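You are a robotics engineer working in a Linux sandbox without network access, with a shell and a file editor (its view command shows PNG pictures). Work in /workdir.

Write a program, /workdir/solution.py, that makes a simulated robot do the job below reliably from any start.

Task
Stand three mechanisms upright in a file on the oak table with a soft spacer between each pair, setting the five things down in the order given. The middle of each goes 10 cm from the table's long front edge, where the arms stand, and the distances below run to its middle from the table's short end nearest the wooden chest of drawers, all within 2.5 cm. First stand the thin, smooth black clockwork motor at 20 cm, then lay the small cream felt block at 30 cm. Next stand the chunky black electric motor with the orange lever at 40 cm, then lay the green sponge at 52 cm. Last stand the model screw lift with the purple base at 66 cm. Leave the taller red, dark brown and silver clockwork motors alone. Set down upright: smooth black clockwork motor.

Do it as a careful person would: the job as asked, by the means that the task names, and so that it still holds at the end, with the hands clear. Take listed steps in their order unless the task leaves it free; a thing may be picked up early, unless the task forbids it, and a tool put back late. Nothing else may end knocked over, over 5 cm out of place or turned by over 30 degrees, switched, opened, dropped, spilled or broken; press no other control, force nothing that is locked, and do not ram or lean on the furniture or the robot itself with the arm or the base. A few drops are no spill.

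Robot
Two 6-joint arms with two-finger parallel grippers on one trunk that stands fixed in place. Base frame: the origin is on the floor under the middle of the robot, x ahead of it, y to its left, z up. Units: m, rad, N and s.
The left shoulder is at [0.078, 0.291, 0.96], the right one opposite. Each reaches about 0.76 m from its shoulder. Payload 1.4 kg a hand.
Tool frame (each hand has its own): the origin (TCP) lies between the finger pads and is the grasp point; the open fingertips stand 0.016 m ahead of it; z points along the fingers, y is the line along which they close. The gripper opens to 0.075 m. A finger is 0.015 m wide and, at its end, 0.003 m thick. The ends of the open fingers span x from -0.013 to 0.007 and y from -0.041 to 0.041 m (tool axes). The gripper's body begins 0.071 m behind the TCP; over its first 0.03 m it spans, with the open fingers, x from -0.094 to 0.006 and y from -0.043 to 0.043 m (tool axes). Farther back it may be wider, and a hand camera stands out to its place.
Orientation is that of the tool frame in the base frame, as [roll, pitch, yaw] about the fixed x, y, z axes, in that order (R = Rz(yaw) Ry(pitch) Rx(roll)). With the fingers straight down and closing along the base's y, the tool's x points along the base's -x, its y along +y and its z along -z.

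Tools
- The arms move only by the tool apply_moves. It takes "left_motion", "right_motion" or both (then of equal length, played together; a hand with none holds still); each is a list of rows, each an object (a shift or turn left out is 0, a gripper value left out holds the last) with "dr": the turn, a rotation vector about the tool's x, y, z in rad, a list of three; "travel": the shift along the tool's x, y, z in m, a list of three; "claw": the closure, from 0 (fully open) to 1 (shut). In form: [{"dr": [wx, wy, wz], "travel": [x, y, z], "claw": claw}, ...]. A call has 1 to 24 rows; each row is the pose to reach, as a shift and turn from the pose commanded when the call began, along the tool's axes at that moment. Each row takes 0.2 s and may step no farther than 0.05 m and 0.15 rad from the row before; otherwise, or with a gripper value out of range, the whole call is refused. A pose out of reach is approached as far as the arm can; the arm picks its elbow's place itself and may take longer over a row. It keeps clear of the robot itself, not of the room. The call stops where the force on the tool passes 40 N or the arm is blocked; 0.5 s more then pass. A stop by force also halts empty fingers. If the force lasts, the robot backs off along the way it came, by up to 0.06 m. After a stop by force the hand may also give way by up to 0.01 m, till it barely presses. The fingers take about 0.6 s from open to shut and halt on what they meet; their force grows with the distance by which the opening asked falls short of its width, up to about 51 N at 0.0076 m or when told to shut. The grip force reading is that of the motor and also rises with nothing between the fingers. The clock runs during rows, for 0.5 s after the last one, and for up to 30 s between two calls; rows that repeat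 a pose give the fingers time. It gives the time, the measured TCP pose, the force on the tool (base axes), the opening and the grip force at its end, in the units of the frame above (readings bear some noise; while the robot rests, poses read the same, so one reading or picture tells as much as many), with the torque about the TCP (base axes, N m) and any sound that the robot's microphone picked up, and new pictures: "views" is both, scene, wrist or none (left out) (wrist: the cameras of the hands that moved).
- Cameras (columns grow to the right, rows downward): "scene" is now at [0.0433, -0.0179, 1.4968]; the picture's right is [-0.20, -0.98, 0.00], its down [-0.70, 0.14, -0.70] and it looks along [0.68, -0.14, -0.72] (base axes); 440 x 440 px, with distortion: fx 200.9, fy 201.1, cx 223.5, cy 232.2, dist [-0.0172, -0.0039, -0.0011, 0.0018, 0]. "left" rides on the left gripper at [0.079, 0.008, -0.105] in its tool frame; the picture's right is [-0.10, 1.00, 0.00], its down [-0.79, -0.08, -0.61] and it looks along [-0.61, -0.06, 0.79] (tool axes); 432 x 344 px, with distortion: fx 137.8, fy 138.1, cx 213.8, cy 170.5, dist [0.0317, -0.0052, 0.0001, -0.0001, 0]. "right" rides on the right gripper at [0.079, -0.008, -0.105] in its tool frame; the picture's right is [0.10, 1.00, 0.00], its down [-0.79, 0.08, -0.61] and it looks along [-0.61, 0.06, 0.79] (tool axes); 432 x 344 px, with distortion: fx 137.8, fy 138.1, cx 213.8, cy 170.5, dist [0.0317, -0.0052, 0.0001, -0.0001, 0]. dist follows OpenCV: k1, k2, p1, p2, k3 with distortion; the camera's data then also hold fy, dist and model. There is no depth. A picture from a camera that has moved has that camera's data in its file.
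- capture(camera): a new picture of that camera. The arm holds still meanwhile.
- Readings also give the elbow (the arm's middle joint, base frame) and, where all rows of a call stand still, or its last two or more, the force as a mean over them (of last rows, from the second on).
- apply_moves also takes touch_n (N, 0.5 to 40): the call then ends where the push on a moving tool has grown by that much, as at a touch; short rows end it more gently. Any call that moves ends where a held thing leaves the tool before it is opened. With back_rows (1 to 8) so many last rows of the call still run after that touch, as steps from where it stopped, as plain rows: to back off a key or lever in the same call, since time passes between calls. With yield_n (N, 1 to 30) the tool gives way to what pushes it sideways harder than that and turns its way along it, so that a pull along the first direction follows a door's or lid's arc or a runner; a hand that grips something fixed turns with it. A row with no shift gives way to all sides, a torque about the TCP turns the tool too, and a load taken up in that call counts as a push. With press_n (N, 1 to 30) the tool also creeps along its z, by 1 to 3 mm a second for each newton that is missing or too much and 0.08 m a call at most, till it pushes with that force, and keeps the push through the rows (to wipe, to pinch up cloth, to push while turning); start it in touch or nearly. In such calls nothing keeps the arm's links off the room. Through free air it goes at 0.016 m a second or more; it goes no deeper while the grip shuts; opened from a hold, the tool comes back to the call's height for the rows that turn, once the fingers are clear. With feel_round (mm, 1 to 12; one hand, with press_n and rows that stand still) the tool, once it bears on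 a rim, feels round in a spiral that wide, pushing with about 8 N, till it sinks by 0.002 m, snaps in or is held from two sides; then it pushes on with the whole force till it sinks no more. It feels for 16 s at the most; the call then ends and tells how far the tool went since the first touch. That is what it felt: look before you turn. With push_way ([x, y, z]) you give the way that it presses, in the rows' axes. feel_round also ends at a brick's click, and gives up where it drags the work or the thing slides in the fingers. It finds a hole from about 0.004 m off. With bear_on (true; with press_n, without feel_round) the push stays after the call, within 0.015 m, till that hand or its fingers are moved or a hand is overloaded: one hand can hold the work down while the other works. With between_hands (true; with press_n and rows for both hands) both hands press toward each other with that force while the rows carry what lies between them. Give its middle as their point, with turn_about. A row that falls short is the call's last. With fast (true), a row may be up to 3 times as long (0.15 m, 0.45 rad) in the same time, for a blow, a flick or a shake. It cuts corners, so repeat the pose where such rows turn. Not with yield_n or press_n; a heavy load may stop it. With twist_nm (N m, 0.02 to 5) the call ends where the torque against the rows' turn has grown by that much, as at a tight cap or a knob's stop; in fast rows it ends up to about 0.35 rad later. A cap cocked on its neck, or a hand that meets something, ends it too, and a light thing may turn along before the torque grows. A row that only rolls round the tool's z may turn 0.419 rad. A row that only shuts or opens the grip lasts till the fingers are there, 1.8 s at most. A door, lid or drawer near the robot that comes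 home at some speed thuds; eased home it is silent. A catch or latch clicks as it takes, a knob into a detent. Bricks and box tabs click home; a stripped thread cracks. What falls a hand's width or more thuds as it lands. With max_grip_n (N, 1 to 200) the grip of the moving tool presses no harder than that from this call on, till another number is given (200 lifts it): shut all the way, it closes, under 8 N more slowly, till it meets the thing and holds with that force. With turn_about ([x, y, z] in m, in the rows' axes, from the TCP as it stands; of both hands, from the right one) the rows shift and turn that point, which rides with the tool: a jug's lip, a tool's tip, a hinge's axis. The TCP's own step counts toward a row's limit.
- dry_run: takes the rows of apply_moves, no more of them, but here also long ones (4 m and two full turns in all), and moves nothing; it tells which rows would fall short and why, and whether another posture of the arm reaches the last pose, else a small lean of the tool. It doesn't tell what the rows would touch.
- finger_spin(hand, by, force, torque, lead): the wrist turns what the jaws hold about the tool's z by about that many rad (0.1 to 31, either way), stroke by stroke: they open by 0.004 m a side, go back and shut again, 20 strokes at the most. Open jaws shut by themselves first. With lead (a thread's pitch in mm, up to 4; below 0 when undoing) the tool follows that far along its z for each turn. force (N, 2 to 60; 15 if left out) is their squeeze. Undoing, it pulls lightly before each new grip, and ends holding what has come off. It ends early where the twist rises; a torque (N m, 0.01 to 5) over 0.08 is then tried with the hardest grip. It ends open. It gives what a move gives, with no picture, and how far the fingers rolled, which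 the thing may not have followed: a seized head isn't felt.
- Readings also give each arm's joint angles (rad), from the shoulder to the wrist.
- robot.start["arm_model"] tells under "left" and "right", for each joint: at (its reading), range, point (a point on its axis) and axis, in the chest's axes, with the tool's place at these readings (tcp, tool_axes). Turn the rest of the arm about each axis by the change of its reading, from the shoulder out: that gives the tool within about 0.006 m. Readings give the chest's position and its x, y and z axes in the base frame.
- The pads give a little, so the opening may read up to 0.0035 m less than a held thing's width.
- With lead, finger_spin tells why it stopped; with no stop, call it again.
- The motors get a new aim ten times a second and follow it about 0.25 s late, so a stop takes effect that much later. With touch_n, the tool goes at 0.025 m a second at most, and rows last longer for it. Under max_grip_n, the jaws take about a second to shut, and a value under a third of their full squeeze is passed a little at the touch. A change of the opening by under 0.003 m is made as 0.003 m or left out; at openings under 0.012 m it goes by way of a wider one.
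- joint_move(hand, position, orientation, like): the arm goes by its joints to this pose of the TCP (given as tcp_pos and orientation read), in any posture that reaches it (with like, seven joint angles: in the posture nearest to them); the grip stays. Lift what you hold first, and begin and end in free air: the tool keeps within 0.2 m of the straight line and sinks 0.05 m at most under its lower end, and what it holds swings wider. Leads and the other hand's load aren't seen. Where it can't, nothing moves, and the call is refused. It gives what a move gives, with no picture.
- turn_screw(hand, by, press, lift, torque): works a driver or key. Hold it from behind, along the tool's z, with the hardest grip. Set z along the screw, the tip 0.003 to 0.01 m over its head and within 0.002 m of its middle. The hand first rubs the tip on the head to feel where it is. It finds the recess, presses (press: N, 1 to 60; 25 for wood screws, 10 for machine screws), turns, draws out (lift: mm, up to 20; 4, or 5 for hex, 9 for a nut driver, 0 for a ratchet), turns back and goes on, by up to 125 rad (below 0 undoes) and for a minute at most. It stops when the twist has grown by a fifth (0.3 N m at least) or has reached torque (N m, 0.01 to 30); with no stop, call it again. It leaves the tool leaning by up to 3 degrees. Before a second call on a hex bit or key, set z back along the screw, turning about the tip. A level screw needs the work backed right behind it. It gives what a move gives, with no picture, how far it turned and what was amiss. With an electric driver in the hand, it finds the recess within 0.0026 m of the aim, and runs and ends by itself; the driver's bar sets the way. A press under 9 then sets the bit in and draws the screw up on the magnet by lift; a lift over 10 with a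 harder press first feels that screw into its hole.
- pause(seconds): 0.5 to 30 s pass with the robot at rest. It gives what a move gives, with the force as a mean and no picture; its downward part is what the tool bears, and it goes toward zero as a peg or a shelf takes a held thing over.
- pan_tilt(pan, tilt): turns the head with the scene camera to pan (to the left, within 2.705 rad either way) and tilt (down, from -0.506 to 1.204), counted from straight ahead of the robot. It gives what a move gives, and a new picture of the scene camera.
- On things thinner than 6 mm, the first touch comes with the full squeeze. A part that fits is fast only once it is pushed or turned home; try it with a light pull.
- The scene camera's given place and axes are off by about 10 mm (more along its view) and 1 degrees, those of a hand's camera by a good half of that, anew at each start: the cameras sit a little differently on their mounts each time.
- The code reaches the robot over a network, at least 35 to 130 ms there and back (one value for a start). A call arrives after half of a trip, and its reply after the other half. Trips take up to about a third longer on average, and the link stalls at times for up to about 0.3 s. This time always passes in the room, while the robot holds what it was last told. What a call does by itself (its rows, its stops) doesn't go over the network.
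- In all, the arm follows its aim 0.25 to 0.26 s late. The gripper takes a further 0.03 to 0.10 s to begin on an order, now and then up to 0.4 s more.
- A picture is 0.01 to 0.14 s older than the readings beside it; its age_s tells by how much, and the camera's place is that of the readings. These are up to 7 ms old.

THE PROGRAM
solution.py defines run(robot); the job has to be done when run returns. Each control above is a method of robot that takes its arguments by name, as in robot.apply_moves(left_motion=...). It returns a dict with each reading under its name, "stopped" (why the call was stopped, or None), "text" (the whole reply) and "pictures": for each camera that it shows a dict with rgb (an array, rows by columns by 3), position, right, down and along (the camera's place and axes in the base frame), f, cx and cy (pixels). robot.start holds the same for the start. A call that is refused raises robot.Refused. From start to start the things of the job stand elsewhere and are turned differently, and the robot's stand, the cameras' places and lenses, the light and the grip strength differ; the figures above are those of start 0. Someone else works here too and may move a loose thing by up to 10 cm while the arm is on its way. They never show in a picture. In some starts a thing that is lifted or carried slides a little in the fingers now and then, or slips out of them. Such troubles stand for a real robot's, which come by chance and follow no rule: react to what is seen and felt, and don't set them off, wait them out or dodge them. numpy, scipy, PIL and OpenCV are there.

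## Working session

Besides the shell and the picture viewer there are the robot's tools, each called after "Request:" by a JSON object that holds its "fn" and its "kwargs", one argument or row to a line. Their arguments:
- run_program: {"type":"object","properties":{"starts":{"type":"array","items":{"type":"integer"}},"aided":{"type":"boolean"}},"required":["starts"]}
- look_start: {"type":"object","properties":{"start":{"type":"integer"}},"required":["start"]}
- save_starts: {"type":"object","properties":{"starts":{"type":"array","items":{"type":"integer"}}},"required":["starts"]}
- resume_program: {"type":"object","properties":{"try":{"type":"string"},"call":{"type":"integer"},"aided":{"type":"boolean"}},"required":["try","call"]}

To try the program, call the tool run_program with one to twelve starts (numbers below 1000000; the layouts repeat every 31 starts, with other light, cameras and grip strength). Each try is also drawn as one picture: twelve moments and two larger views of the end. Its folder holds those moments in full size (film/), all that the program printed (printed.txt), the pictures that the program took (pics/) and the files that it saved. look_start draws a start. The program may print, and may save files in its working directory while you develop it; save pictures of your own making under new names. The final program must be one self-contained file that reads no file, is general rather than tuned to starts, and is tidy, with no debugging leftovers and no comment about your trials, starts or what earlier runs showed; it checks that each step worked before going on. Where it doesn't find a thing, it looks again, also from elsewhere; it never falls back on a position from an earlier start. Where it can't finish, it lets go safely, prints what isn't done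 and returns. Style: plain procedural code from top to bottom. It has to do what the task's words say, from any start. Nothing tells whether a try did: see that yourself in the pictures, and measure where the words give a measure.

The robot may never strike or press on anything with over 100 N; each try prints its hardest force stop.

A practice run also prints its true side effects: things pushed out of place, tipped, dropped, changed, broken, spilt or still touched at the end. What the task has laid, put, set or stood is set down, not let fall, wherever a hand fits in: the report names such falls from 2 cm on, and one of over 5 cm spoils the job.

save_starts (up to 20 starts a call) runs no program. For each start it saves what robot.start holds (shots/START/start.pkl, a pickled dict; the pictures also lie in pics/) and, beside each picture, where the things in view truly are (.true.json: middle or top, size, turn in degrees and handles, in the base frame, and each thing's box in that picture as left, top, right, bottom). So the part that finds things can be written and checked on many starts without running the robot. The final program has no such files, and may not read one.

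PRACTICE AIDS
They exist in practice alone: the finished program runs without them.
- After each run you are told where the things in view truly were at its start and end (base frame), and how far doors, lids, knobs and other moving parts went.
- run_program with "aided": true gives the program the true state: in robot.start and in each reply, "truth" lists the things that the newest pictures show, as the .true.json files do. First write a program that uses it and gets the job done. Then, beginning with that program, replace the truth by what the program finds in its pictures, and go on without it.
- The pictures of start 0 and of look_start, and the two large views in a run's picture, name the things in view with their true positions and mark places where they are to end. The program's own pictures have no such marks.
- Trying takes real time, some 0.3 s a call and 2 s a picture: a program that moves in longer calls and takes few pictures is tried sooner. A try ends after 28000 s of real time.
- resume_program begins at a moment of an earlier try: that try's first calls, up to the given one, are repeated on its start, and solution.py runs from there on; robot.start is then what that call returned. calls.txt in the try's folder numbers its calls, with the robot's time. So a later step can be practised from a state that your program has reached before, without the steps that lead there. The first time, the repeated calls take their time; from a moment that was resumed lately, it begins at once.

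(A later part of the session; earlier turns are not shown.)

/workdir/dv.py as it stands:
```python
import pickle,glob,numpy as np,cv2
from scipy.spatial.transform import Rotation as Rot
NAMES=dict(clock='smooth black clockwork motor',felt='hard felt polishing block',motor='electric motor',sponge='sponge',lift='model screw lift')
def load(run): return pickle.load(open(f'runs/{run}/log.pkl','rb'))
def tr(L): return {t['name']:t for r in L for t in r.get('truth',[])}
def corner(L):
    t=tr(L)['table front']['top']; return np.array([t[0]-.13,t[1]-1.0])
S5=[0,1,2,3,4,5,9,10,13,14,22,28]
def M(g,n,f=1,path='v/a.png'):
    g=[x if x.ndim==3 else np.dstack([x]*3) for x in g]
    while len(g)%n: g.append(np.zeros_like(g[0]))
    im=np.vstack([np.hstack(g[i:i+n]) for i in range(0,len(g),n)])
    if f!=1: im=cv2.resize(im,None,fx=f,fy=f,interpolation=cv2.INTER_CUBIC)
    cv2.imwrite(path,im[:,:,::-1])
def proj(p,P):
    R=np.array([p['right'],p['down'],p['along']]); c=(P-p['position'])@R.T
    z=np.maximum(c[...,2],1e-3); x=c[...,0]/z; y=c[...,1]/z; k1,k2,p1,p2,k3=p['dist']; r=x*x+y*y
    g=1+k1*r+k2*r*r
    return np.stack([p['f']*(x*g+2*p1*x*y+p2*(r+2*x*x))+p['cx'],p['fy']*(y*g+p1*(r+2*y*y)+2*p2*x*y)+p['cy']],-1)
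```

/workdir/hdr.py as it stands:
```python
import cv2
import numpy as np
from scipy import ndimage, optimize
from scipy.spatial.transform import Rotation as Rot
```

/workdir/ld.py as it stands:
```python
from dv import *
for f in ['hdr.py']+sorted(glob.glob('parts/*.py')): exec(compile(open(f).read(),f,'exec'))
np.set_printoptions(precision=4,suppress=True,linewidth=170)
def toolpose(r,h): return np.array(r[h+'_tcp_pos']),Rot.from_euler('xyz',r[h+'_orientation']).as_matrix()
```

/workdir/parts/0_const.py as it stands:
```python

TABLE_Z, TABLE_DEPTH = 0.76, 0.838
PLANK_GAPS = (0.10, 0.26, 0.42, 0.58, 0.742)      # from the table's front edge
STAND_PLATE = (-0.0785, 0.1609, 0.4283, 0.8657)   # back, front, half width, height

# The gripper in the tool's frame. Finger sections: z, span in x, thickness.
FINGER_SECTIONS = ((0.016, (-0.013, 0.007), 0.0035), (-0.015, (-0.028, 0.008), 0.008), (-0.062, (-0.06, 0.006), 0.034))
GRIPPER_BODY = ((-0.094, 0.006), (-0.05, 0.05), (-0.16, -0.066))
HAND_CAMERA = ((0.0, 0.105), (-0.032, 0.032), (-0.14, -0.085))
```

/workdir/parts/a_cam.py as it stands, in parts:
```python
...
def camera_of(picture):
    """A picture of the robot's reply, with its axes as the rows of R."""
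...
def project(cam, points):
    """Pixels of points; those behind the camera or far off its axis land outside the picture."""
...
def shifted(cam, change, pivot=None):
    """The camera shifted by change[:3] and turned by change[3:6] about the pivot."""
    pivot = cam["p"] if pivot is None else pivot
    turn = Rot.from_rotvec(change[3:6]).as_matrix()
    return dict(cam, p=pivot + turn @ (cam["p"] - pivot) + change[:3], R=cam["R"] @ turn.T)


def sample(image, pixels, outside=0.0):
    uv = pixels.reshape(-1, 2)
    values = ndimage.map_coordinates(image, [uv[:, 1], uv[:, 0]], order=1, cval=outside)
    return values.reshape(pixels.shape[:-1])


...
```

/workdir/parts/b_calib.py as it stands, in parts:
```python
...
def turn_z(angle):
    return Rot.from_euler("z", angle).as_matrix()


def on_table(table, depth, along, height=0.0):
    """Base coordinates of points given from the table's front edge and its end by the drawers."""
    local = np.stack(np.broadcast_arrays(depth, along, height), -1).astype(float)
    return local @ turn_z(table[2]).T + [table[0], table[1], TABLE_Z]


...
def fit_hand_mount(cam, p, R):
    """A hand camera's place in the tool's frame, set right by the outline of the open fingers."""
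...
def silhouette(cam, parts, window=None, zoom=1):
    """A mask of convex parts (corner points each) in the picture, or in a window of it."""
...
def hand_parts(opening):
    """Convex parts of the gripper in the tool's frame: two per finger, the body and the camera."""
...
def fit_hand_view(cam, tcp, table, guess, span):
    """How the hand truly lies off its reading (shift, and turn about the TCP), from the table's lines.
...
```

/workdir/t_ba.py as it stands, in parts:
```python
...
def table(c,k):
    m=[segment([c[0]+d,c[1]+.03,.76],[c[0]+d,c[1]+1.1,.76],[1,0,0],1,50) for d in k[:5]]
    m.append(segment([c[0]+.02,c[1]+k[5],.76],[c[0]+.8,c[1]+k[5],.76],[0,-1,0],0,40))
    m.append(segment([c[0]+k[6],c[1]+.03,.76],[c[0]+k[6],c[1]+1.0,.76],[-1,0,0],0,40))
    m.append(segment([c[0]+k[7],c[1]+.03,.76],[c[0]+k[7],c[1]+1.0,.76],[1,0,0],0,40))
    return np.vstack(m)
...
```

```bash
cd /workdir; cat > parts/c_find.py <<'E'
# ---------------------------------------------------------------- finding the things

def placed(parts, pose):
    """Points of a thing's own frame in the base frame, with the thing standing at pose (x, y, yaw)."""
    return np.asarray(parts) @ turn_z(pose[2]).T + [pose[0], pose[1], TABLE_Z]


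def shape_of(name, key="shape"):
    return np.array([box(*b) for b in THINGS[name][key]])


def likeness(cam, table, colour):
    """Per pixel, from -1 to 1, how much it looks like the colour rather than like the table."""
    depth, along = np.meshgrid(np.linspace(0.02, 0.55, 40), np.linspace(0.02, 1.0, 60))
    uv = project(cam, on_table(table, depth, along))
    uv = uv[sample(cam["free"], uv) > 0.5]
    tones = np.stack([sample(cam["rgb"][..., i], uv) for i in range(3)], -1).reshape(-1, 3)
    top = np.percentile(tones, 60, axis=0) if len(tones) > 20 else np.array([230.0, 180.0, 110.0])
    r, g, b = cv2.split(cam["rgb"] + 4)
    green = np.clip(((g - r) / (g + r) - 0.03) / 0.06, -1, 1)
    green = np.minimum(green, np.clip(((g - b) / (g + b) - 0.04) / 0.04, -1, 1))
    purple = np.clip(((b - g) / (b + g) - 0.02) / 0.07, -1, 1)
    purple = np.minimum(purple, np.clip((b / top[0] - 0.1) / 0.05, -1, 1))
    if colour == "green":
        return np.minimum(green, np.clip((g / top[1] - 0.08) / 0.05, -1, 1))
    if colour == "purple":
        return purple
    if colour == "black":
        return np.clip((0.5 - (r + g) / (top[0] + top[1])) / 0.12, -1, 1)
    warmth = (r - b) / r
    size = 2 * int(cam["f"][0] * 0.06 / max(cam["p"][2] - TABLE_Z, 0.1)) + 1
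    around = cv2.medianBlur(np.clip(warmth * 255, 0, 255).astype(np.uint8), size) / 255.0
    cream = np.clip((0.66 * around - warmth) / (0.15 * around + 0.01), -1, 1)
    return np.minimum(cream, np.clip((r / top[0] - 0.45) / 0.1, -1, 1)).astype(np.float32)


def fit_thing(cam, like, name, guess, spread):
    """The pose near the guess at which the thing's outline covers the most of its colour."""
    shape, holes = shape_of(name), shape_of(name, "holes")
    uv = project(cam, placed(shape, guess)).reshape(-1, 2)
    extent = np.ptp(uv, axis=0).max()
    limit = cam["grey"].shape[::-1]
    low = np.clip(uv.min(axis=0) - 0.6 * extent, 0, limit).astype(int)
    high = np.clip(uv.max(axis=0) + 0.6 * extent, 0, limit).astype(int)
    if (high - low).min() < 8:
        return np.array(guess, float), 0.0, 0.0
    window, zoom = (*low, *high), int(np.clip(160 // extent, 1, 5))
    crop = cv2.resize(like[low[1]:high[1], low[0]:high[0]], None, fx=zoom, fy=zoom, interpolation=cv2.INTER_LINEAR)

    def outline(pose):
        mask = silhouette(cam, placed(shape, pose), window, zoom)
        return mask & ~silhouette(cam, placed(holes, pose), window, zoom) if len(holes) else mask

    def cost(v):
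        mask = outline(guess + v * spread)
        return -cv2.mean(crop, mask)[0] * cv2.countNonZero(mask)

    v = np.zeros(3)
    for size in (1.0, -0.5, 0.25):
        v = optimize.minimize(cost, v, method="Nelder-Mead", options=dict(
            initial_simplex=v + size * np.vstack([np.zeros(3), np.eye(3)]), xatol=0.03, fatol=np.inf)).x
    mask = outline(guess + v * spread)
    width = 2 * int(0.08 * extent * zoom) + 3
    ring = cv2.dilate(mask, np.ones((width, width), np.uint8)) > cv2.dilate(
        silhouette(cam, placed(shape, guess + v * spread), window, zoom), np.ones((zoom + 2,) * 2, np.uint8))
    inside = crop[mask > 0]
    shown = np.count_nonzero(inside) / max(inside.size, 1)
    match = inside.sum() / max(np.count_nonzero(inside), 1) - np.maximum(crop[ring], 0).sum() / max(ring.sum(), 1)
    return guess + v * spread, match, shown
E
cat >> parts/0_const.py <<'E'

# Each thing as boxes (spans in x, y, z) about its middle on the table: shape is what has its colour,
# holes is what hides part of that, solid is what the hand has to keep clear of.
THINGS = {
    "clockwork motor": dict(
        colour="black", holes=[],
        shape=[((-0.051, 0.051), (-0.010, 0.010), (0, 0.076))]),
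    "felt block": dict(
        colour="cream", holes=[],
        shape=[((-0.03, 0.03), (-0.02, 0.02), (0, 0.022))]),
    "electric motor": dict(
        colour="black", holes=[],
        shape=[((-0.054, 0.038), (-0.014, 0.020), (0, 0.064)), ((-0.054, 0.038), (-0.027, 0.0325), (0, 0.002))]),
    "sponge": dict(
        colour="green", holes=[],
        shape=[((-0.045, 0.045), (-0.03, 0.03), (0, 0.032))]),
    "screw lift": dict(
        colour="purple", shape=[((-0.057, 0.057), (-0.07, 0.07), (0, 0.013))],
        holes=[((-0.037, 0.027), (-0.032, 0.032), (0.018, 0.021)), ((0.027, 0.047), (-0.032, 0.032), (0.013, 0.03))]),
    "scale": dict(
        colour="black", holes=[],
        shape=[((-0.105, 0.105), (-0.08, 0.08), (0, 0.019))]),
}
E
cat >> ld.py <<'E'
LONG=dict(clock='clockwork motor',felt='felt block',motor='electric motor',sponge='sponge',lift='screw lift')
def tpose(t,n):
    if 'corners' in t:
        c=np.array(t['corners']); d=c[0]-c[3]; y=np.arctan2(d[1],d[0])
    else: y=np.radians(t.get('yaw',0)+(90 if n=='lift' else 0))
    return np.array([t['centre'][0],t['centre'][1],y])
def wire(im,cam,parts,f,off=(0,0),col=(0,255,255)):
    for b in parts:
        uv=(project(cam,b)-off+.5)*f-.5
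        for i in range(8):
            for k in(1,2,4):
                if not i&k: cv2.line(im,tuple(int(a*4) for a in uv[i]),tuple(int(a*4) for a in uv[i|k]),col,1,cv2.LINE_AA,2)
def handcam(r,h,m,table,guess=np.zeros(6),span=8):
    p,R=toolpose(r,h); cam=camera_of(r['pictures'][h]); cam.update(p=p+R@m[0],R=m[1]@R.T)
    cam['free']=1-cv2.dilate(silhouette(cam,hand_parts(r[h+'_grip_width'])[:-1]@R.T+p),np.ones((5,5),'u1')).astype('f4')
    v,n=fit_hand_view(cam,p,table,guess,span); return shifted(cam,v,p),v,n
E
cat > t_mod.py <<'E'
from ld import *
import os,sys
L=load('004_start6'); T=tr(L); table=np.r_[corner(L),0]
if not os.path.exists('c4.pkl'):
    C=[]
    for i,r in enumerate(L[4:]):
        h=list(r['pictures'])[0]
        m=fit_hand_mount(camera_of(L[4 if h=='left' else 18]['pictures'][h]),*toolpose(L[4 if h=='left' else 18],h))
        cam,v,n=handcam(r,h,m,table); print(i,h,(v[:3]*1000).round(),np.degrees(v[3:]).round(1),n); C.append(cam)
    pickle.dump(C,open('c4.pkl','wb'))
C=pickle.load(open('c4.pkl','rb')); ims=[]
EX={'lift':[box((.0245,.0495),(-.039,.039),(.013,.141)),box((.037,.037),(-.022,.022),(.03,.141))]}
for i,n in ((0,'lift'),(2,'lift'),(4,'lift'),(7,'motor'),(8,'motor'),(10,'motor'),(13,'clock'),(15,'clock'),(17,'clock')):
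    cam=C[i]; name=LONG[n]; p0=tpose(T[NAMES[n]],n)
    like=likeness(cam,table,THINGS[name]['colour'])*cam['free']
    p,m,sh=fit_thing(cam,like,name,p0,np.array([.005,.005,.05])); print(i,n,((p-p0)*[1000,1000,57]).round(1),round(m,2),round(sh,2))
    uv=project(cam,placed([[0,0,.065 if n=='lift' else .035]],p))[0]; w=90 if n=='lift' else 60; off=np.clip(uv-w,0,300).astype(int); f=540/(2*w)
    im=cv2.resize((255*(cam['rgb'][off[1]:off[1]+2*w,off[0]:off[0]+2*w]/255)**.6).astype('u1'),None,fx=f,fy=f,interpolation=cv2.INTER_CUBIC)
    wire(im,cam,placed(list(shape_of(name))+list(shape_of(name,'holes'))+EX.get(n,[]),p),f,off); ims.append(im[::-1,::-1])
M(ims,3)
E
python3 t_mod.py
```

```text
Traceback (most recent call last):
  File "/workdir/t_mod.py", line 8, in <module>
    m=fit_hand_mount(camera_of(L[4 if h=='left' else 18]['pictures'][h]),*toolpose(L[4 if h=='left' else 18],h))
                                                                          ~~~~~~~~^^^^^^^^^^^^^^^^^^^^^^^^^^^^^
  File "/workdir/ld.py", line 4, in toolpose
    def toolpose(r,h): return np.array(r[h+'_tcp_pos']),Rot.from_euler('xyz',r[h+'_orientation']).as_matrix()
                                       ~^^^^^^^^^^^^^^
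KeyError: 'left_tcp_pos'
```

View /workdir/v/a.png

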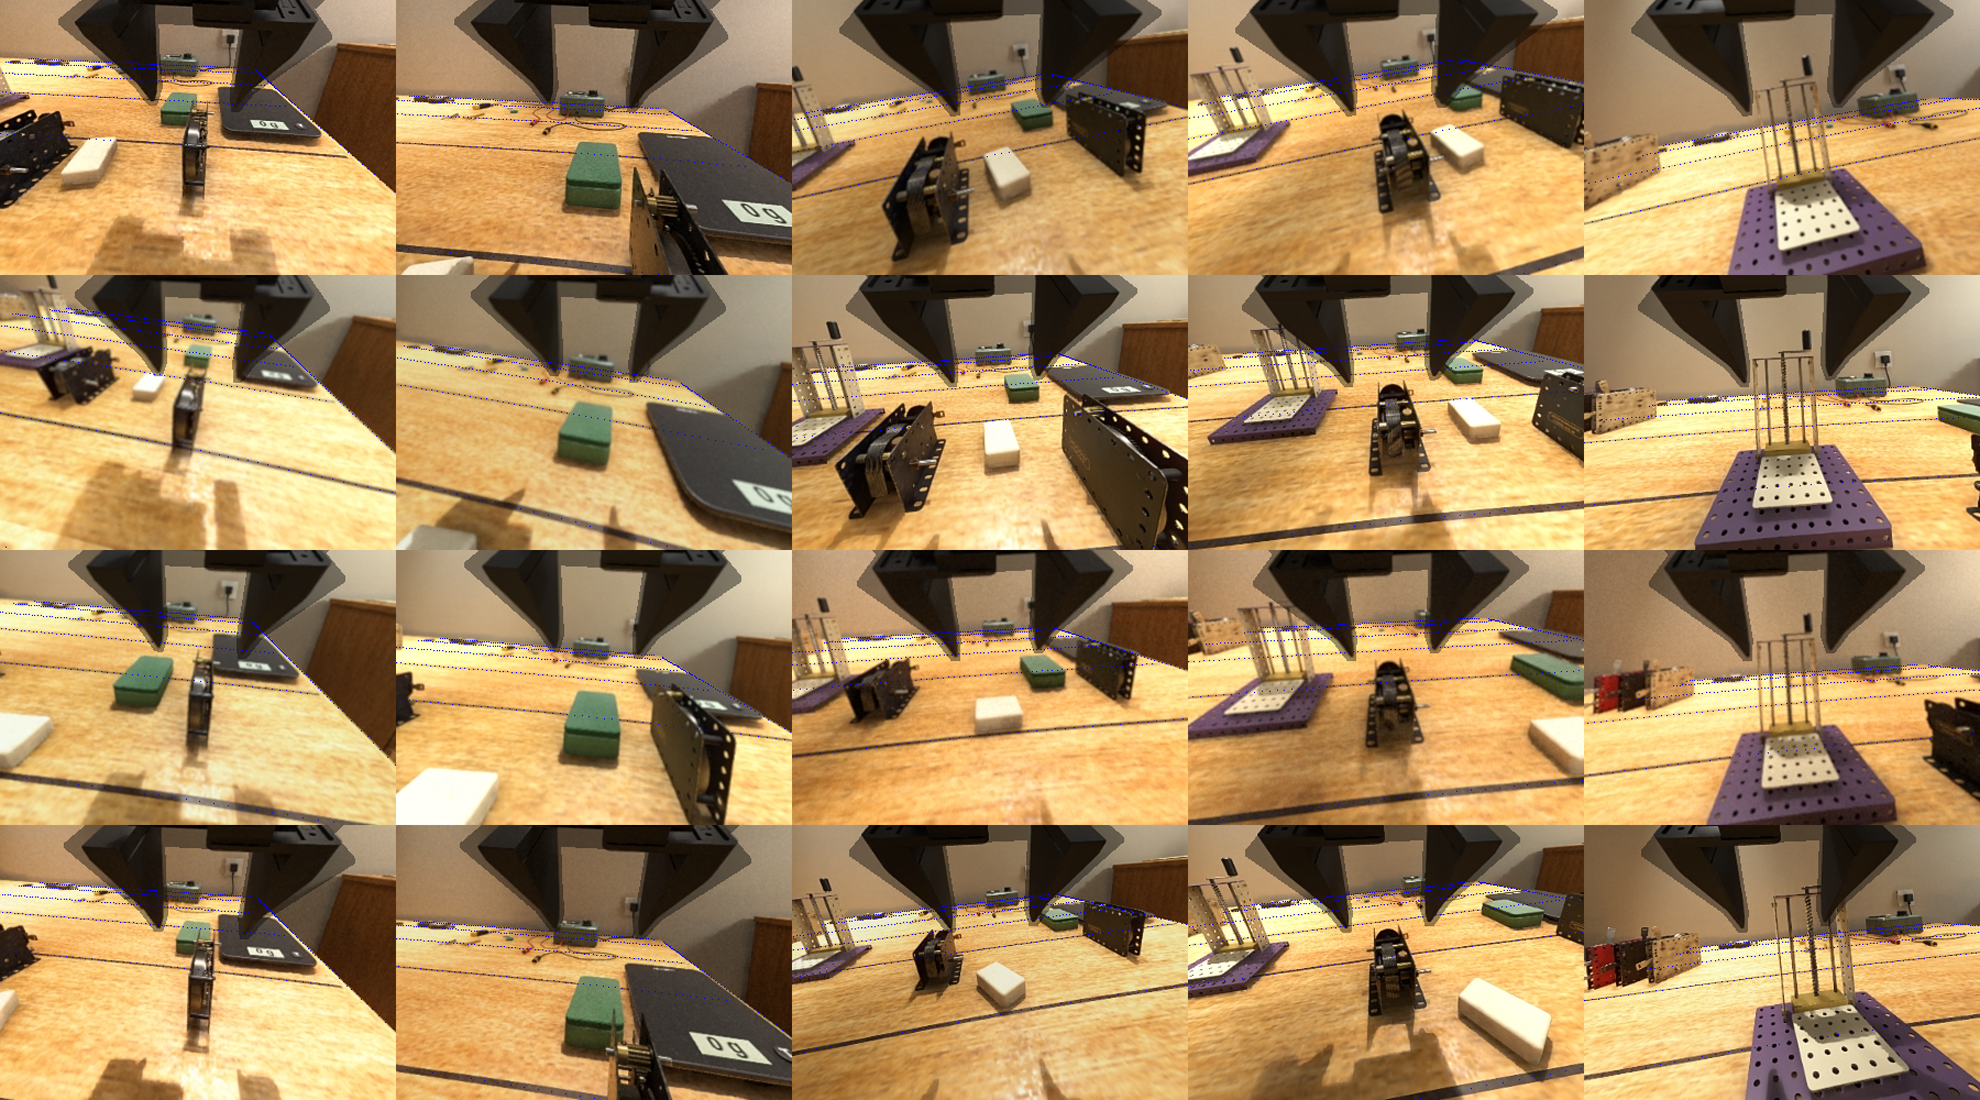

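```bash
cd /workdir; ls; cat hdr.py; for f in parts/*.py; do echo "#### $f"; cat $f; done
```

```text
cal5.pkl
dv.py
hdr.py
kin.py
ld.py
mont.py
mv.py
parts
pics
runs
shots
solution.py
start0
t_ba.py
t_ba0.py
t_fing.py
t_hand.py
t_mod.py
tab.py
v
import cv2
import numpy as np
from scipy import ndimage, optimize
from scipy.spatial.transform import Rotation as Rot
#### parts/0_const.py

TABLE_Z, TABLE_DEPTH = 0.76, 0.838
PLANK_GAPS = (0.10, 0.26, 0.42, 0.58, 0.742)      # from the table's front edge
STAND_PLATE = (-0.0785, 0.1609, 0.4283, 0.8657)   # back, front, half width, height

# The gripper in the tool's frame. Finger sections: z, span in x, thickness.
FINGER_SECTIONS = ((0.016, (-0.013, 0.007), 0.0035), (-0.015, (-0.028, 0.008), 0.008), (-0.062, (-0.06, 0.006), 0.034))
GRIPPER_BODY = ((-0.094, 0.006), (-0.05, 0.05), (-0.16, -0.066))
HAND_CAMERA = ((0.0, 0.105), (-0.032, 0.032), (-0.14, -0.085))

# Each thing as boxes (spans in x, y, z) about its middle on the table: shape is what has its colour,
# holes is what hides part of that, solid is what the hand has to keep clear of.
THINGS = {
    "clockwork motor": dict(
        colour="black", holes=[],
        shape=[((-0.051, 0.051), (-0.010, 0.010), (0, 0.076))]),
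    "felt block": dict(
        colour="cream", holes=[],
        shape=[((-0.03, 0.03), (-0.02, 0.02), (0, 0.022))]),
    "electric motor": dict(
        colour="black", holes=[],
        shape=[((-0.054, 0.038), (-0.014, 0.020), (0, 0.064)), ((-0.054, 0.038), (-0.027, 0.0325), (0, 0.002))]),
    "sponge": dict(
        colour="green", holes=[],
        shape=[((-0.045, 0.045), (-0.03, 0.03), (0, 0.032))]),
    "screw lift": dict(
        colour="purple", shape=[((-0.057, 0.057), (-0.07, 0.07), (0, 0.013))],
        holes=[((-0.037, 0.027), (-0.032, 0.032), (0.018, 0.021)), ((0.027, 0.047), (-0.032, 0.032), (0.013, 0.03))]),
    "scale": dict(
        colour="black", holes=[],
        shape=[((-0.105, 0.105), (-0.08, 0.08), (0, 0.019))]),
}
#### parts/a_cam.py
# ---------------------------------------------------------------- cameras

def camera_of(picture):
    """A picture of the robot's reply, with its axes as the rows of R."""
    rgb = np.asarray(picture["rgb"], np.float32)
    return dict(rgb=rgb, grey=rgb.mean(axis=2), p=np.array(picture["position"], float),
                R=Rot.from_matrix([picture["right"], picture["down"], picture["along"]]).as_matrix(),
                f=np.array([picture["f"], picture.get("fy", picture["f"])]),
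                c=np.array([picture["cx"], picture["cy"]]), dist=picture.get("dist", np.zeros(5)))


def project(cam, points):
    """Pixels of points; those behind the camera or far off its axis land outside the picture."""
    v = (points - cam["p"]) @ cam["R"].T
    xy = v[..., :2] / np.maximum(v[..., 2:], 1e-3)
    x, y = xy[..., 0], xy[..., 1]
    k1, k2, p1, p2 = cam["dist"][:4]
    r = np.minimum(x * x + y * y, 4.0)
    gain = 1 + k1 * r + k2 * r * r
    skew = np.clip(np.stack([2 * p1 * x * y + p2 * (r + 2 * x * x),
                             p1 * (r + 2 * y * y) + 2 * p2 * x * y], -1), -0.1, 0.1)
    return np.clip((xy * gain[..., None] + skew) * cam["f"] + cam["c"], -3000, 3000)


def shifted(cam, change, pivot=None):
    """The camera shifted by change[:3] and turned by change[3:6] about the pivot."""
    pivot = cam["p"] if pivot is None else pivot
    turn = Rot.from_rotvec(change[3:6]).as_matrix()
    return dict(cam, p=pivot + turn @ (cam["p"] - pivot) + change[:3], R=cam["R"] @ turn.T)


def sample(image, pixels, outside=0.0):
    uv = pixels.reshape(-1, 2)
    values = ndimage.map_coordinates(image, [uv[:, 1], uv[:, 0]], order=1, cval=outside)
    return values.reshape(pixels.shape[:-1])


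def segment(a, b, side, kind, count):
    """Marks along a straight edge: rows of point, direction, darker side and kind (0 step, 1 dark line)."""
    a, b = np.array(a, float), np.array(b, float)
    points = a + np.linspace(0, 1, count)[:, None] * (b - a)
    return np.c_[points, np.tile(np.r_[(b - a) / np.linalg.norm(b - a), side, kind], (count, 1))]


def find_marks(cam, marks, reach):
    """Searches across each mark for its edge. Returns pixels, normals and whether it showed."""
    uv = project(cam, marks[:, :3])
    along = project(cam, marks[:, :3] + 0.002 * marks[:, 3:6]) - uv
    along /= np.linalg.norm(along, axis=1, keepdims=True) + 1e-9
    normal = np.c_[-along[:, 1], along[:, 0]]
    aside = project(cam, marks[:, :3] + 0.002 * marks[:, 6:9]) - uv
    normal *= np.where((aside * normal).sum(1) < 0, -1, 1)[:, None]
    steps = np.arange(-reach, reach + 0.1, 0.5)
    padded = np.arange(-reach - 7, reach + 7.1, 0.5)
    grid = (uv[:, None, None] + padded[None, :, None, None] * normal[:, None, None]
            + np.arange(-2, 3)[None, None, :, None] * along[:, None, None])
    profile = sample(cam["grey"], grid, np.nan).mean(axis=2)
    sharp, soft = (ndimage.gaussian_filter1d(profile, s, axis=1, truncate=3) for s in (1.5, 4))

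    def at(curve, lag):
        return curve[:, 14 + lag:14 + lag + len(steps)]

    thin = (np.minimum(at(sharp, -7), at(sharp, 7)) + (at(sharp, -7) + at(sharp, 7)) / 2) / 2 - at(sharp, 0)
    thick = np.minimum(at(sharp, -13), at(sharp, 13)) - at(soft, 0)
    step = at(sharp, -2) - at(sharp, 2)
    response = np.where(marks[:, 9:] > 0, np.maximum(thin, 0) + np.maximum(thick, 0), step)
    response /= np.maximum(at(sharp, -13), at(sharp, 13)).mean(axis=1, keepdims=True) + 10
    usable = np.isfinite(response).all(axis=1)
    response = np.nan_to_num(response)
    best = np.clip(response.argmax(axis=1), 1, response.shape[1] - 2)
    low, peak, high = (response[np.arange(len(best)), best + i] for i in (-1, 0, 1))
    offset = steps[best] + 0.25 * (high - low) / np.maximum(2 * peak - low - high, 1e-6)
    seen = usable & (peak > 0.06) & (peak >= np.maximum(low, high))
    return uv + offset[:, None] * normal, normal, seen


def fit_marks(model, spread, guess, reaches):
    """Fits values, spread about zero, so that the marks of model(values) lie on their edges.

    model returns a list of (camera, marks). Returns the values and which marks then agree."""
    values = np.array(guess, float)
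    for reach in reaches:
        found = [find_marks(cam, marks, reach) for cam, marks in model(values)]
        pixels, normals, seen = (np.concatenate(part) for part in zip(*found))

        def misses(v):
            uv = np.concatenate([project(cam, marks[:, :3]) for cam, marks in model(v)])
            return ((uv - pixels) * normals).sum(axis=1)

        for _ in range(6):
            miss = misses(values)
            slope = np.array([misses(values + 0.01 * e) - miss for e in np.diag(spread)]).T / 0.01
            weight = seen / (1 + (miss / max(0.6, reach / 4)) ** 2) ** 2
            values -= spread * np.linalg.solve(slope.T @ (slope * weight[:, None]) + np.eye(len(spread)),
                                               slope.T @ (weight * miss) + values / spread)
    return values, seen & (np.abs(misses(values)) < 1.2)
#### parts/b_calib.py
# ---------------------------------------------------------------- the table and the cameras' true places

def turn_z(angle):
    return Rot.from_euler("z", angle).as_matrix()


def on_table(table, depth, along, height=0.0):
    """Base coordinates of points given from the table's front edge and its end by the drawers."""
    local = np.stack(np.broadcast_arrays(depth, along, height), -1).astype(float)
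    return local @ turn_z(table[2]).T + [table[0], table[1], TABLE_Z]


def table_marks(table, count):
    """The gaps between the planks and the rim of the table top."""
    back, left = turn_z(table[2]).T[:2]
    marks = [segment(on_table(table, d, 0.03), on_table(table, d, 1.2), back, 1, count) for d in PLANK_GAPS]
    for depth, side in ((0.0, -back), (TABLE_DEPTH, back)):
        marks.append(segment(on_table(table, depth, 0.03), on_table(table, depth, 1.2), side, 0, count))
    marks.append(segment(on_table(table, 0.02, 0), on_table(table, 0.8, 0), -left, 0, count))
    return np.vstack(marks)


def stand_marks():
    """The rim of the dark plate on which the robot's arms stand."""
    back, front, half, z = STAND_PLATE
    marks = [segment([front, -0.3, z], [front, 0.3, z], [-1, 0, 0], 0, 30)]
    for s in (-1, 1):
        marks.append(segment([back, s * 0.38, z], [back, s * 0.08, z], [1, 0, 0], 0, 12))
        marks.append(segment([back + 0.01, s * half, z], [back + 0.11, s * half, z], [0, -s, 0], 0, 10))
    return np.vstack(marks)


def remounted(cam, error):
    """The camera with an error of its mount (in its own axes) taken into account."""
    return shifted(cam, np.r_[error[:3] @ cam["R"], error[3:6] @ cam["R"]])


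def rough_table(cam):
    """The table's corner and turn, from a view rectified onto the height of its top."""
    step = 0.004
    xs, ys = np.arange(0.1, 1.2, step), np.arange(-0.9, 0.6, step)
    best = (-np.inf, None)
    for yaw in np.radians(np.arange(-9, 9.1, 1.5)):
        top = sample(cam["grey"], project(cam, on_table((0, 0, yaw), xs[:, None], ys[None, :])), np.nan)
        rows = np.nan_to_num(top[:, np.abs(ys - 0.1) < 0.3])
        across = ndimage.gaussian_filter1d(rows.mean(axis=1), 0.8)
        gap = np.minimum(np.roll(across, 4), np.roll(across, -4)) - across
        rise = np.roll(across, -4) - np.roll(across, 4)
        fronts = np.arange(15, 115)
        score = 0.5 * rise[fronts] + sum(gap[fronts + round(d / step)] for d in PLANK_GAPS[:3])
        front = fronts[score.argmax()]
        if score.max() > best[0]:
            strip = top[front + 5:front + 150]
            end = np.median(np.nan_to_num(strip[:, 6:] - strip[:, :-6]), axis=0).argmax() + 3
            best = (score.max(), np.r_[on_table((0, 0, yaw), xs[front], ys[end])[:2], yaw])
    return best[1]


def fit_table(cams):
    """The head camera's mount error and the table's place, or None where the edges don't agree."""
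    spread = np.array([0.01, 0.01, 0.025, 0.017, 0.017, 0.017])
    stand = stand_marks()
    error, _ = fit_marks(lambda v: [(remounted(c, v), stand) for c in cams], spread, np.zeros(6), (16, 8, 4))
    rough = rough_table(remounted(cams[0], error))

    def model(v):
        marks = np.vstack([stand, table_marks(rough + v[6:], 50)])
        return [(remounted(c, v), marks) for c in cams]

    values, agree = fit_marks(model, np.r_[spread, 0.03, 0.03, 0.02], np.r_[error, 0, 0, 0], (6, 3, 2))
    agree = agree.reshape(len(cams), -1).any(axis=0)
    lines = agree[len(stand):].reshape(-1, 50).mean(axis=1)
    if agree[:len(stand)].mean() < 0.5 or min(lines[0], lines[1], lines[-1]) < 0.4:
        return None
    return values[:6], rough + values[6:]


def fit_hand_mount(cam, p, R):
    """A hand camera's place in the tool's frame, set right by the outline of the open fingers."""
    marks = []
    for s in (-1, 1):
        marks.append(segment([-0.012, s * 0.0375, 0.0065], [-0.0385, s * 0.0375, -0.0335], [0, s, 0], 0, 12))
        marks.append(segment([0.008, s * 0.0402, 0.0075], [0.008, s * 0.0446, -0.0155], [0, -s, 0], 0, 10))
    marks = np.vstack(marks)
    local = dict(cam, p=(cam["p"] - p) @ R, R=cam["R"] @ R)
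    spread = np.array([0.005, 0.005, 0.008, 0.005, 0.005, 0.005])
    error, agree = fit_marks(lambda v: [(remounted(local, v), marks)], spread, np.zeros(6), (14, 7, 3, 2))
    local = remounted(local, error)
    return (local["p"], local["R"]) if agree.mean() > 0.8 else None


def silhouette(cam, parts, window=None, zoom=1):
    """A mask of convex parts (corner points each) in the picture, or in a window of it."""
    u0, v0, u1, v1 = window or (0, 0, cam["grey"].shape[1], cam["grey"].shape[0])
    mask = np.zeros(((v1 - v0) * zoom, (u1 - u0) * zoom), np.uint8)
    for uv in project(cam, np.asarray(parts)):
        corners = np.round(((uv - [u0, v0] + 0.5) * zoom - 0.5) * 16).astype(np.int32)
        cv2.fillConvexPoly(mask, cv2.convexHull(corners), 1, cv2.LINE_8, 4)
    return mask


def box(x, y, z):
    return np.array([[a, b, c] for a in x for b in y for c in z], float)


def hand_parts(opening):
    """Convex parts of the gripper in the tool's frame: two per finger, the body and the camera."""
    parts = []
    for s in (-1, 1):
        levels = [box(x, (s * opening / 2, s * (opening / 2 + thick)), (z,)) for z, x, thick in FINGER_SECTIONS]
        parts += [np.vstack(pair) for pair in zip(levels, levels[1:])]
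    return np.array(parts + [box(*GRIPPER_BODY), box(*HAND_CAMERA)])


def fit_hand_view(cam, tcp, table, guess, span):
    """How the hand truly lies off its reading (shift, and turn about the TCP), from the table's lines.

    Turns of up to span about the guess are searched. Also returns how many marks agree."""
    first = shifted(cam, guess, tcp)
    marks = table_marks(table, 240)
    uv = project(first, marks[:, :3])
    run = np.r_[0, np.cumsum(np.linalg.norm(np.diff(uv, axis=0), axis=1))]
    marks = marks[(np.diff(run // 6, prepend=-1) > 0) & (sample(cam["free"], uv) > 0.5)]
    if len(marks) < 30:
        return guess, 0
    grey = cam["grey"]
    closed = cv2.morphologyEx(grey, cv2.MORPH_CLOSE, np.ones((13, 1), np.uint8))
    ridge = np.clip((closed - grey) / (closed + 10) - 0.08, 0, 0.2) * cv2.erode(wood(cam, closed), np.ones((5, 5)))
    rim = np.hypot(*np.gradient(cv2.GaussianBlur(grey, (0, 0), 1.2))) / (closed + 10)
    near = np.linalg.norm(marks[:, :3] - cam["p"], axis=1) < 0.22
    maps = ((marks[:, 9] == 0, cv2.GaussianBlur(np.minimum(rim, 0.06), (0, 0), 1.5) * 2),
            ((marks[:, 9] > 0) & ~near, cv2.GaussianBlur(ridge, (0, 0), 1.5) * 1.5),
            ((marks[:, 9] > 0) & near, cv2.GaussianBlur(ridge, (0, 0), 4)))
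    angles = np.radians(np.arange(-span, span + 0.1))
    turns = np.stack(np.meshgrid(angles, angles, angles, indexing="ij"), -1).reshape(-1, 3)
    matrices = Rot.from_rotvec(guess[3:] + turns).as_matrix()
    score = sum(sample(image * cam["free"], project(cam, (marks[use, :3] - tcp - guess[:3]) @ matrices + tcp)).sum(1)
                for use, image in maps if use.any())
    spread = np.r_[[0.004] * 3, [np.radians(span) / 3] * 3]
    best = (-np.inf, guess, 0)
    for _ in range(4):
        turn = turns[score.argmax()]
        score[np.linalg.norm(turns - turn, axis=1) < np.radians(2.2)] = -1
        values, agree = fit_marks(lambda v: [(shifted(cam, guess + v, tcp), marks)], spread,
                                  np.r_[0, 0, 0, turn], (6, 3, 2))
        merit = agree.sum() - ((values / spread) ** 2).sum()
        if merit > best[0]:
            best = (merit, guess + values, int(agree.sum()))
    return best[1:]


def wood(cam, closed):
    """1 where the surroundings are as bright and warm as the table top."""
    blurred = cv2.blur(cam["rgb"], (3, 13))
    return ((closed > 80) & (blurred[..., 0] > 1.05 * blurred[..., 2])).astype(np.float32)
#### parts/c_find.py
# ---------------------------------------------------------------- finding the things

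def placed(parts, pose):
    """Points of a thing's own frame in the base frame, with the thing standing at pose (x, y, yaw)."""
    return np.asarray(parts) @ turn_z(pose[2]).T + [pose[0], pose[1], TABLE_Z]


def shape_of(name, key="shape"):
    return np.array([box(*b) for b in THINGS[name][key]])


def likeness(cam, table, colour):
    """Per pixel, from -1 to 1, how much it looks like the colour rather than like the table."""
    depth, along = np.meshgrid(np.linspace(0.02, 0.55, 40), np.linspace(0.02, 1.0, 60))
    uv = project(cam, on_table(table, depth, along))
    uv = uv[sample(cam["free"], uv) > 0.5]
    tones = np.stack([sample(cam["rgb"][..., i], uv) for i in range(3)], -1).reshape(-1, 3)
    top = np.percentile(tones, 60, axis=0) if len(tones) > 20 else np.array([230.0, 180.0, 110.0])
    r, g, b = cv2.split(cam["rgb"] + 4)
    green = np.clip(((g - r) / (g + r) - 0.03) / 0.06, -1, 1)
    green = np.minimum(green, np.clip(((g - b) / (g + b) - 0.04) / 0.04, -1, 1))
    purple = np.clip(((b - g) / (b + g) - 0.02) / 0.07, -1, 1)
    purple = np.minimum(purple, np.clip((b / top[0] - 0.1) / 0.05, -1, 1))
    if colour == "green":
        return np.minimum(green, np.clip((g / top[1] - 0.08) / 0.05, -1, 1))
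    if colour == "purple":
        return purple
    if colour == "black":
        return np.clip((0.5 - (r + g) / (top[0] + top[1])) / 0.12, -1, 1)
    warmth = (r - b) / r
    size = 2 * int(cam["f"][0] * 0.06 / max(cam["p"][2] - TABLE_Z, 0.1)) + 1
    around = cv2.medianBlur(np.clip(warmth * 255, 0, 255).astype(np.uint8), size) / 255.0
    cream = np.clip((0.66 * around - warmth) / (0.15 * around + 0.01), -1, 1)
    return np.minimum(cream, np.clip((r / top[0] - 0.45) / 0.1, -1, 1)).astype(np.float32)


def fit_thing(cam, like, name, guess, spread):
    """The pose near the guess at which the thing's outline covers the most of its colour."""
    shape, holes = shape_of(name), shape_of(name, "holes")
    uv = project(cam, placed(shape, guess)).reshape(-1, 2)
    extent = np.ptp(uv, axis=0).max()
    limit = cam["grey"].shape[::-1]
    low = np.clip(uv.min(axis=0) - 0.6 * extent, 0, limit).astype(int)
    high = np.clip(uv.max(axis=0) + 0.6 * extent, 0, limit).astype(int)
    if (high - low).min() < 8:
        return np.array(guess, float), 0.0, 0.0
    window, zoom = (*low, *high), int(np.clip(160 // extent, 1, 5))
    crop = cv2.resize(like[low[1]:high[1], low[0]:high[0]], None, fx=zoom, fy=zoom, interpolation=cv2.INTER_LINEAR)

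    def outline(pose):
        mask = silhouette(cam, placed(shape, pose), window, zoom)
        return mask & ~silhouette(cam, placed(holes, pose), window, zoom) if len(holes) else mask

    def cost(v):
        mask = outline(guess + v * spread)
        return -cv2.mean(crop, mask)[0] * cv2.countNonZero(mask)

    v = np.zeros(3)
    for size in (1.0, -0.5, 0.25):
        v = optimize.minimize(cost, v, method="Nelder-Mead", options=dict(
            initial_simplex=v + size * np.vstack([np.zeros(3), np.eye(3)]), xatol=0.03, fatol=np.inf)).x
    mask = outline(guess + v * spread)
    width = 2 * int(0.08 * extent * zoom) + 3
    ring = cv2.dilate(mask, np.ones((width, width), np.uint8)) > cv2.dilate(
        silhouette(cam, placed(shape, guess + v * spread), window, zoom), np.ones((zoom + 2,) * 2, np.uint8))
    inside = crop[mask > 0]
    shown = np.count_nonzero(inside) / max(inside.size, 1)
    match = inside.sum() / max(np.count_nonzero(inside), 1) - np.maximum(crop[ring], 0).sum() / max(ring.sum(), 1)
    return guess + v * spread, match, shown
```

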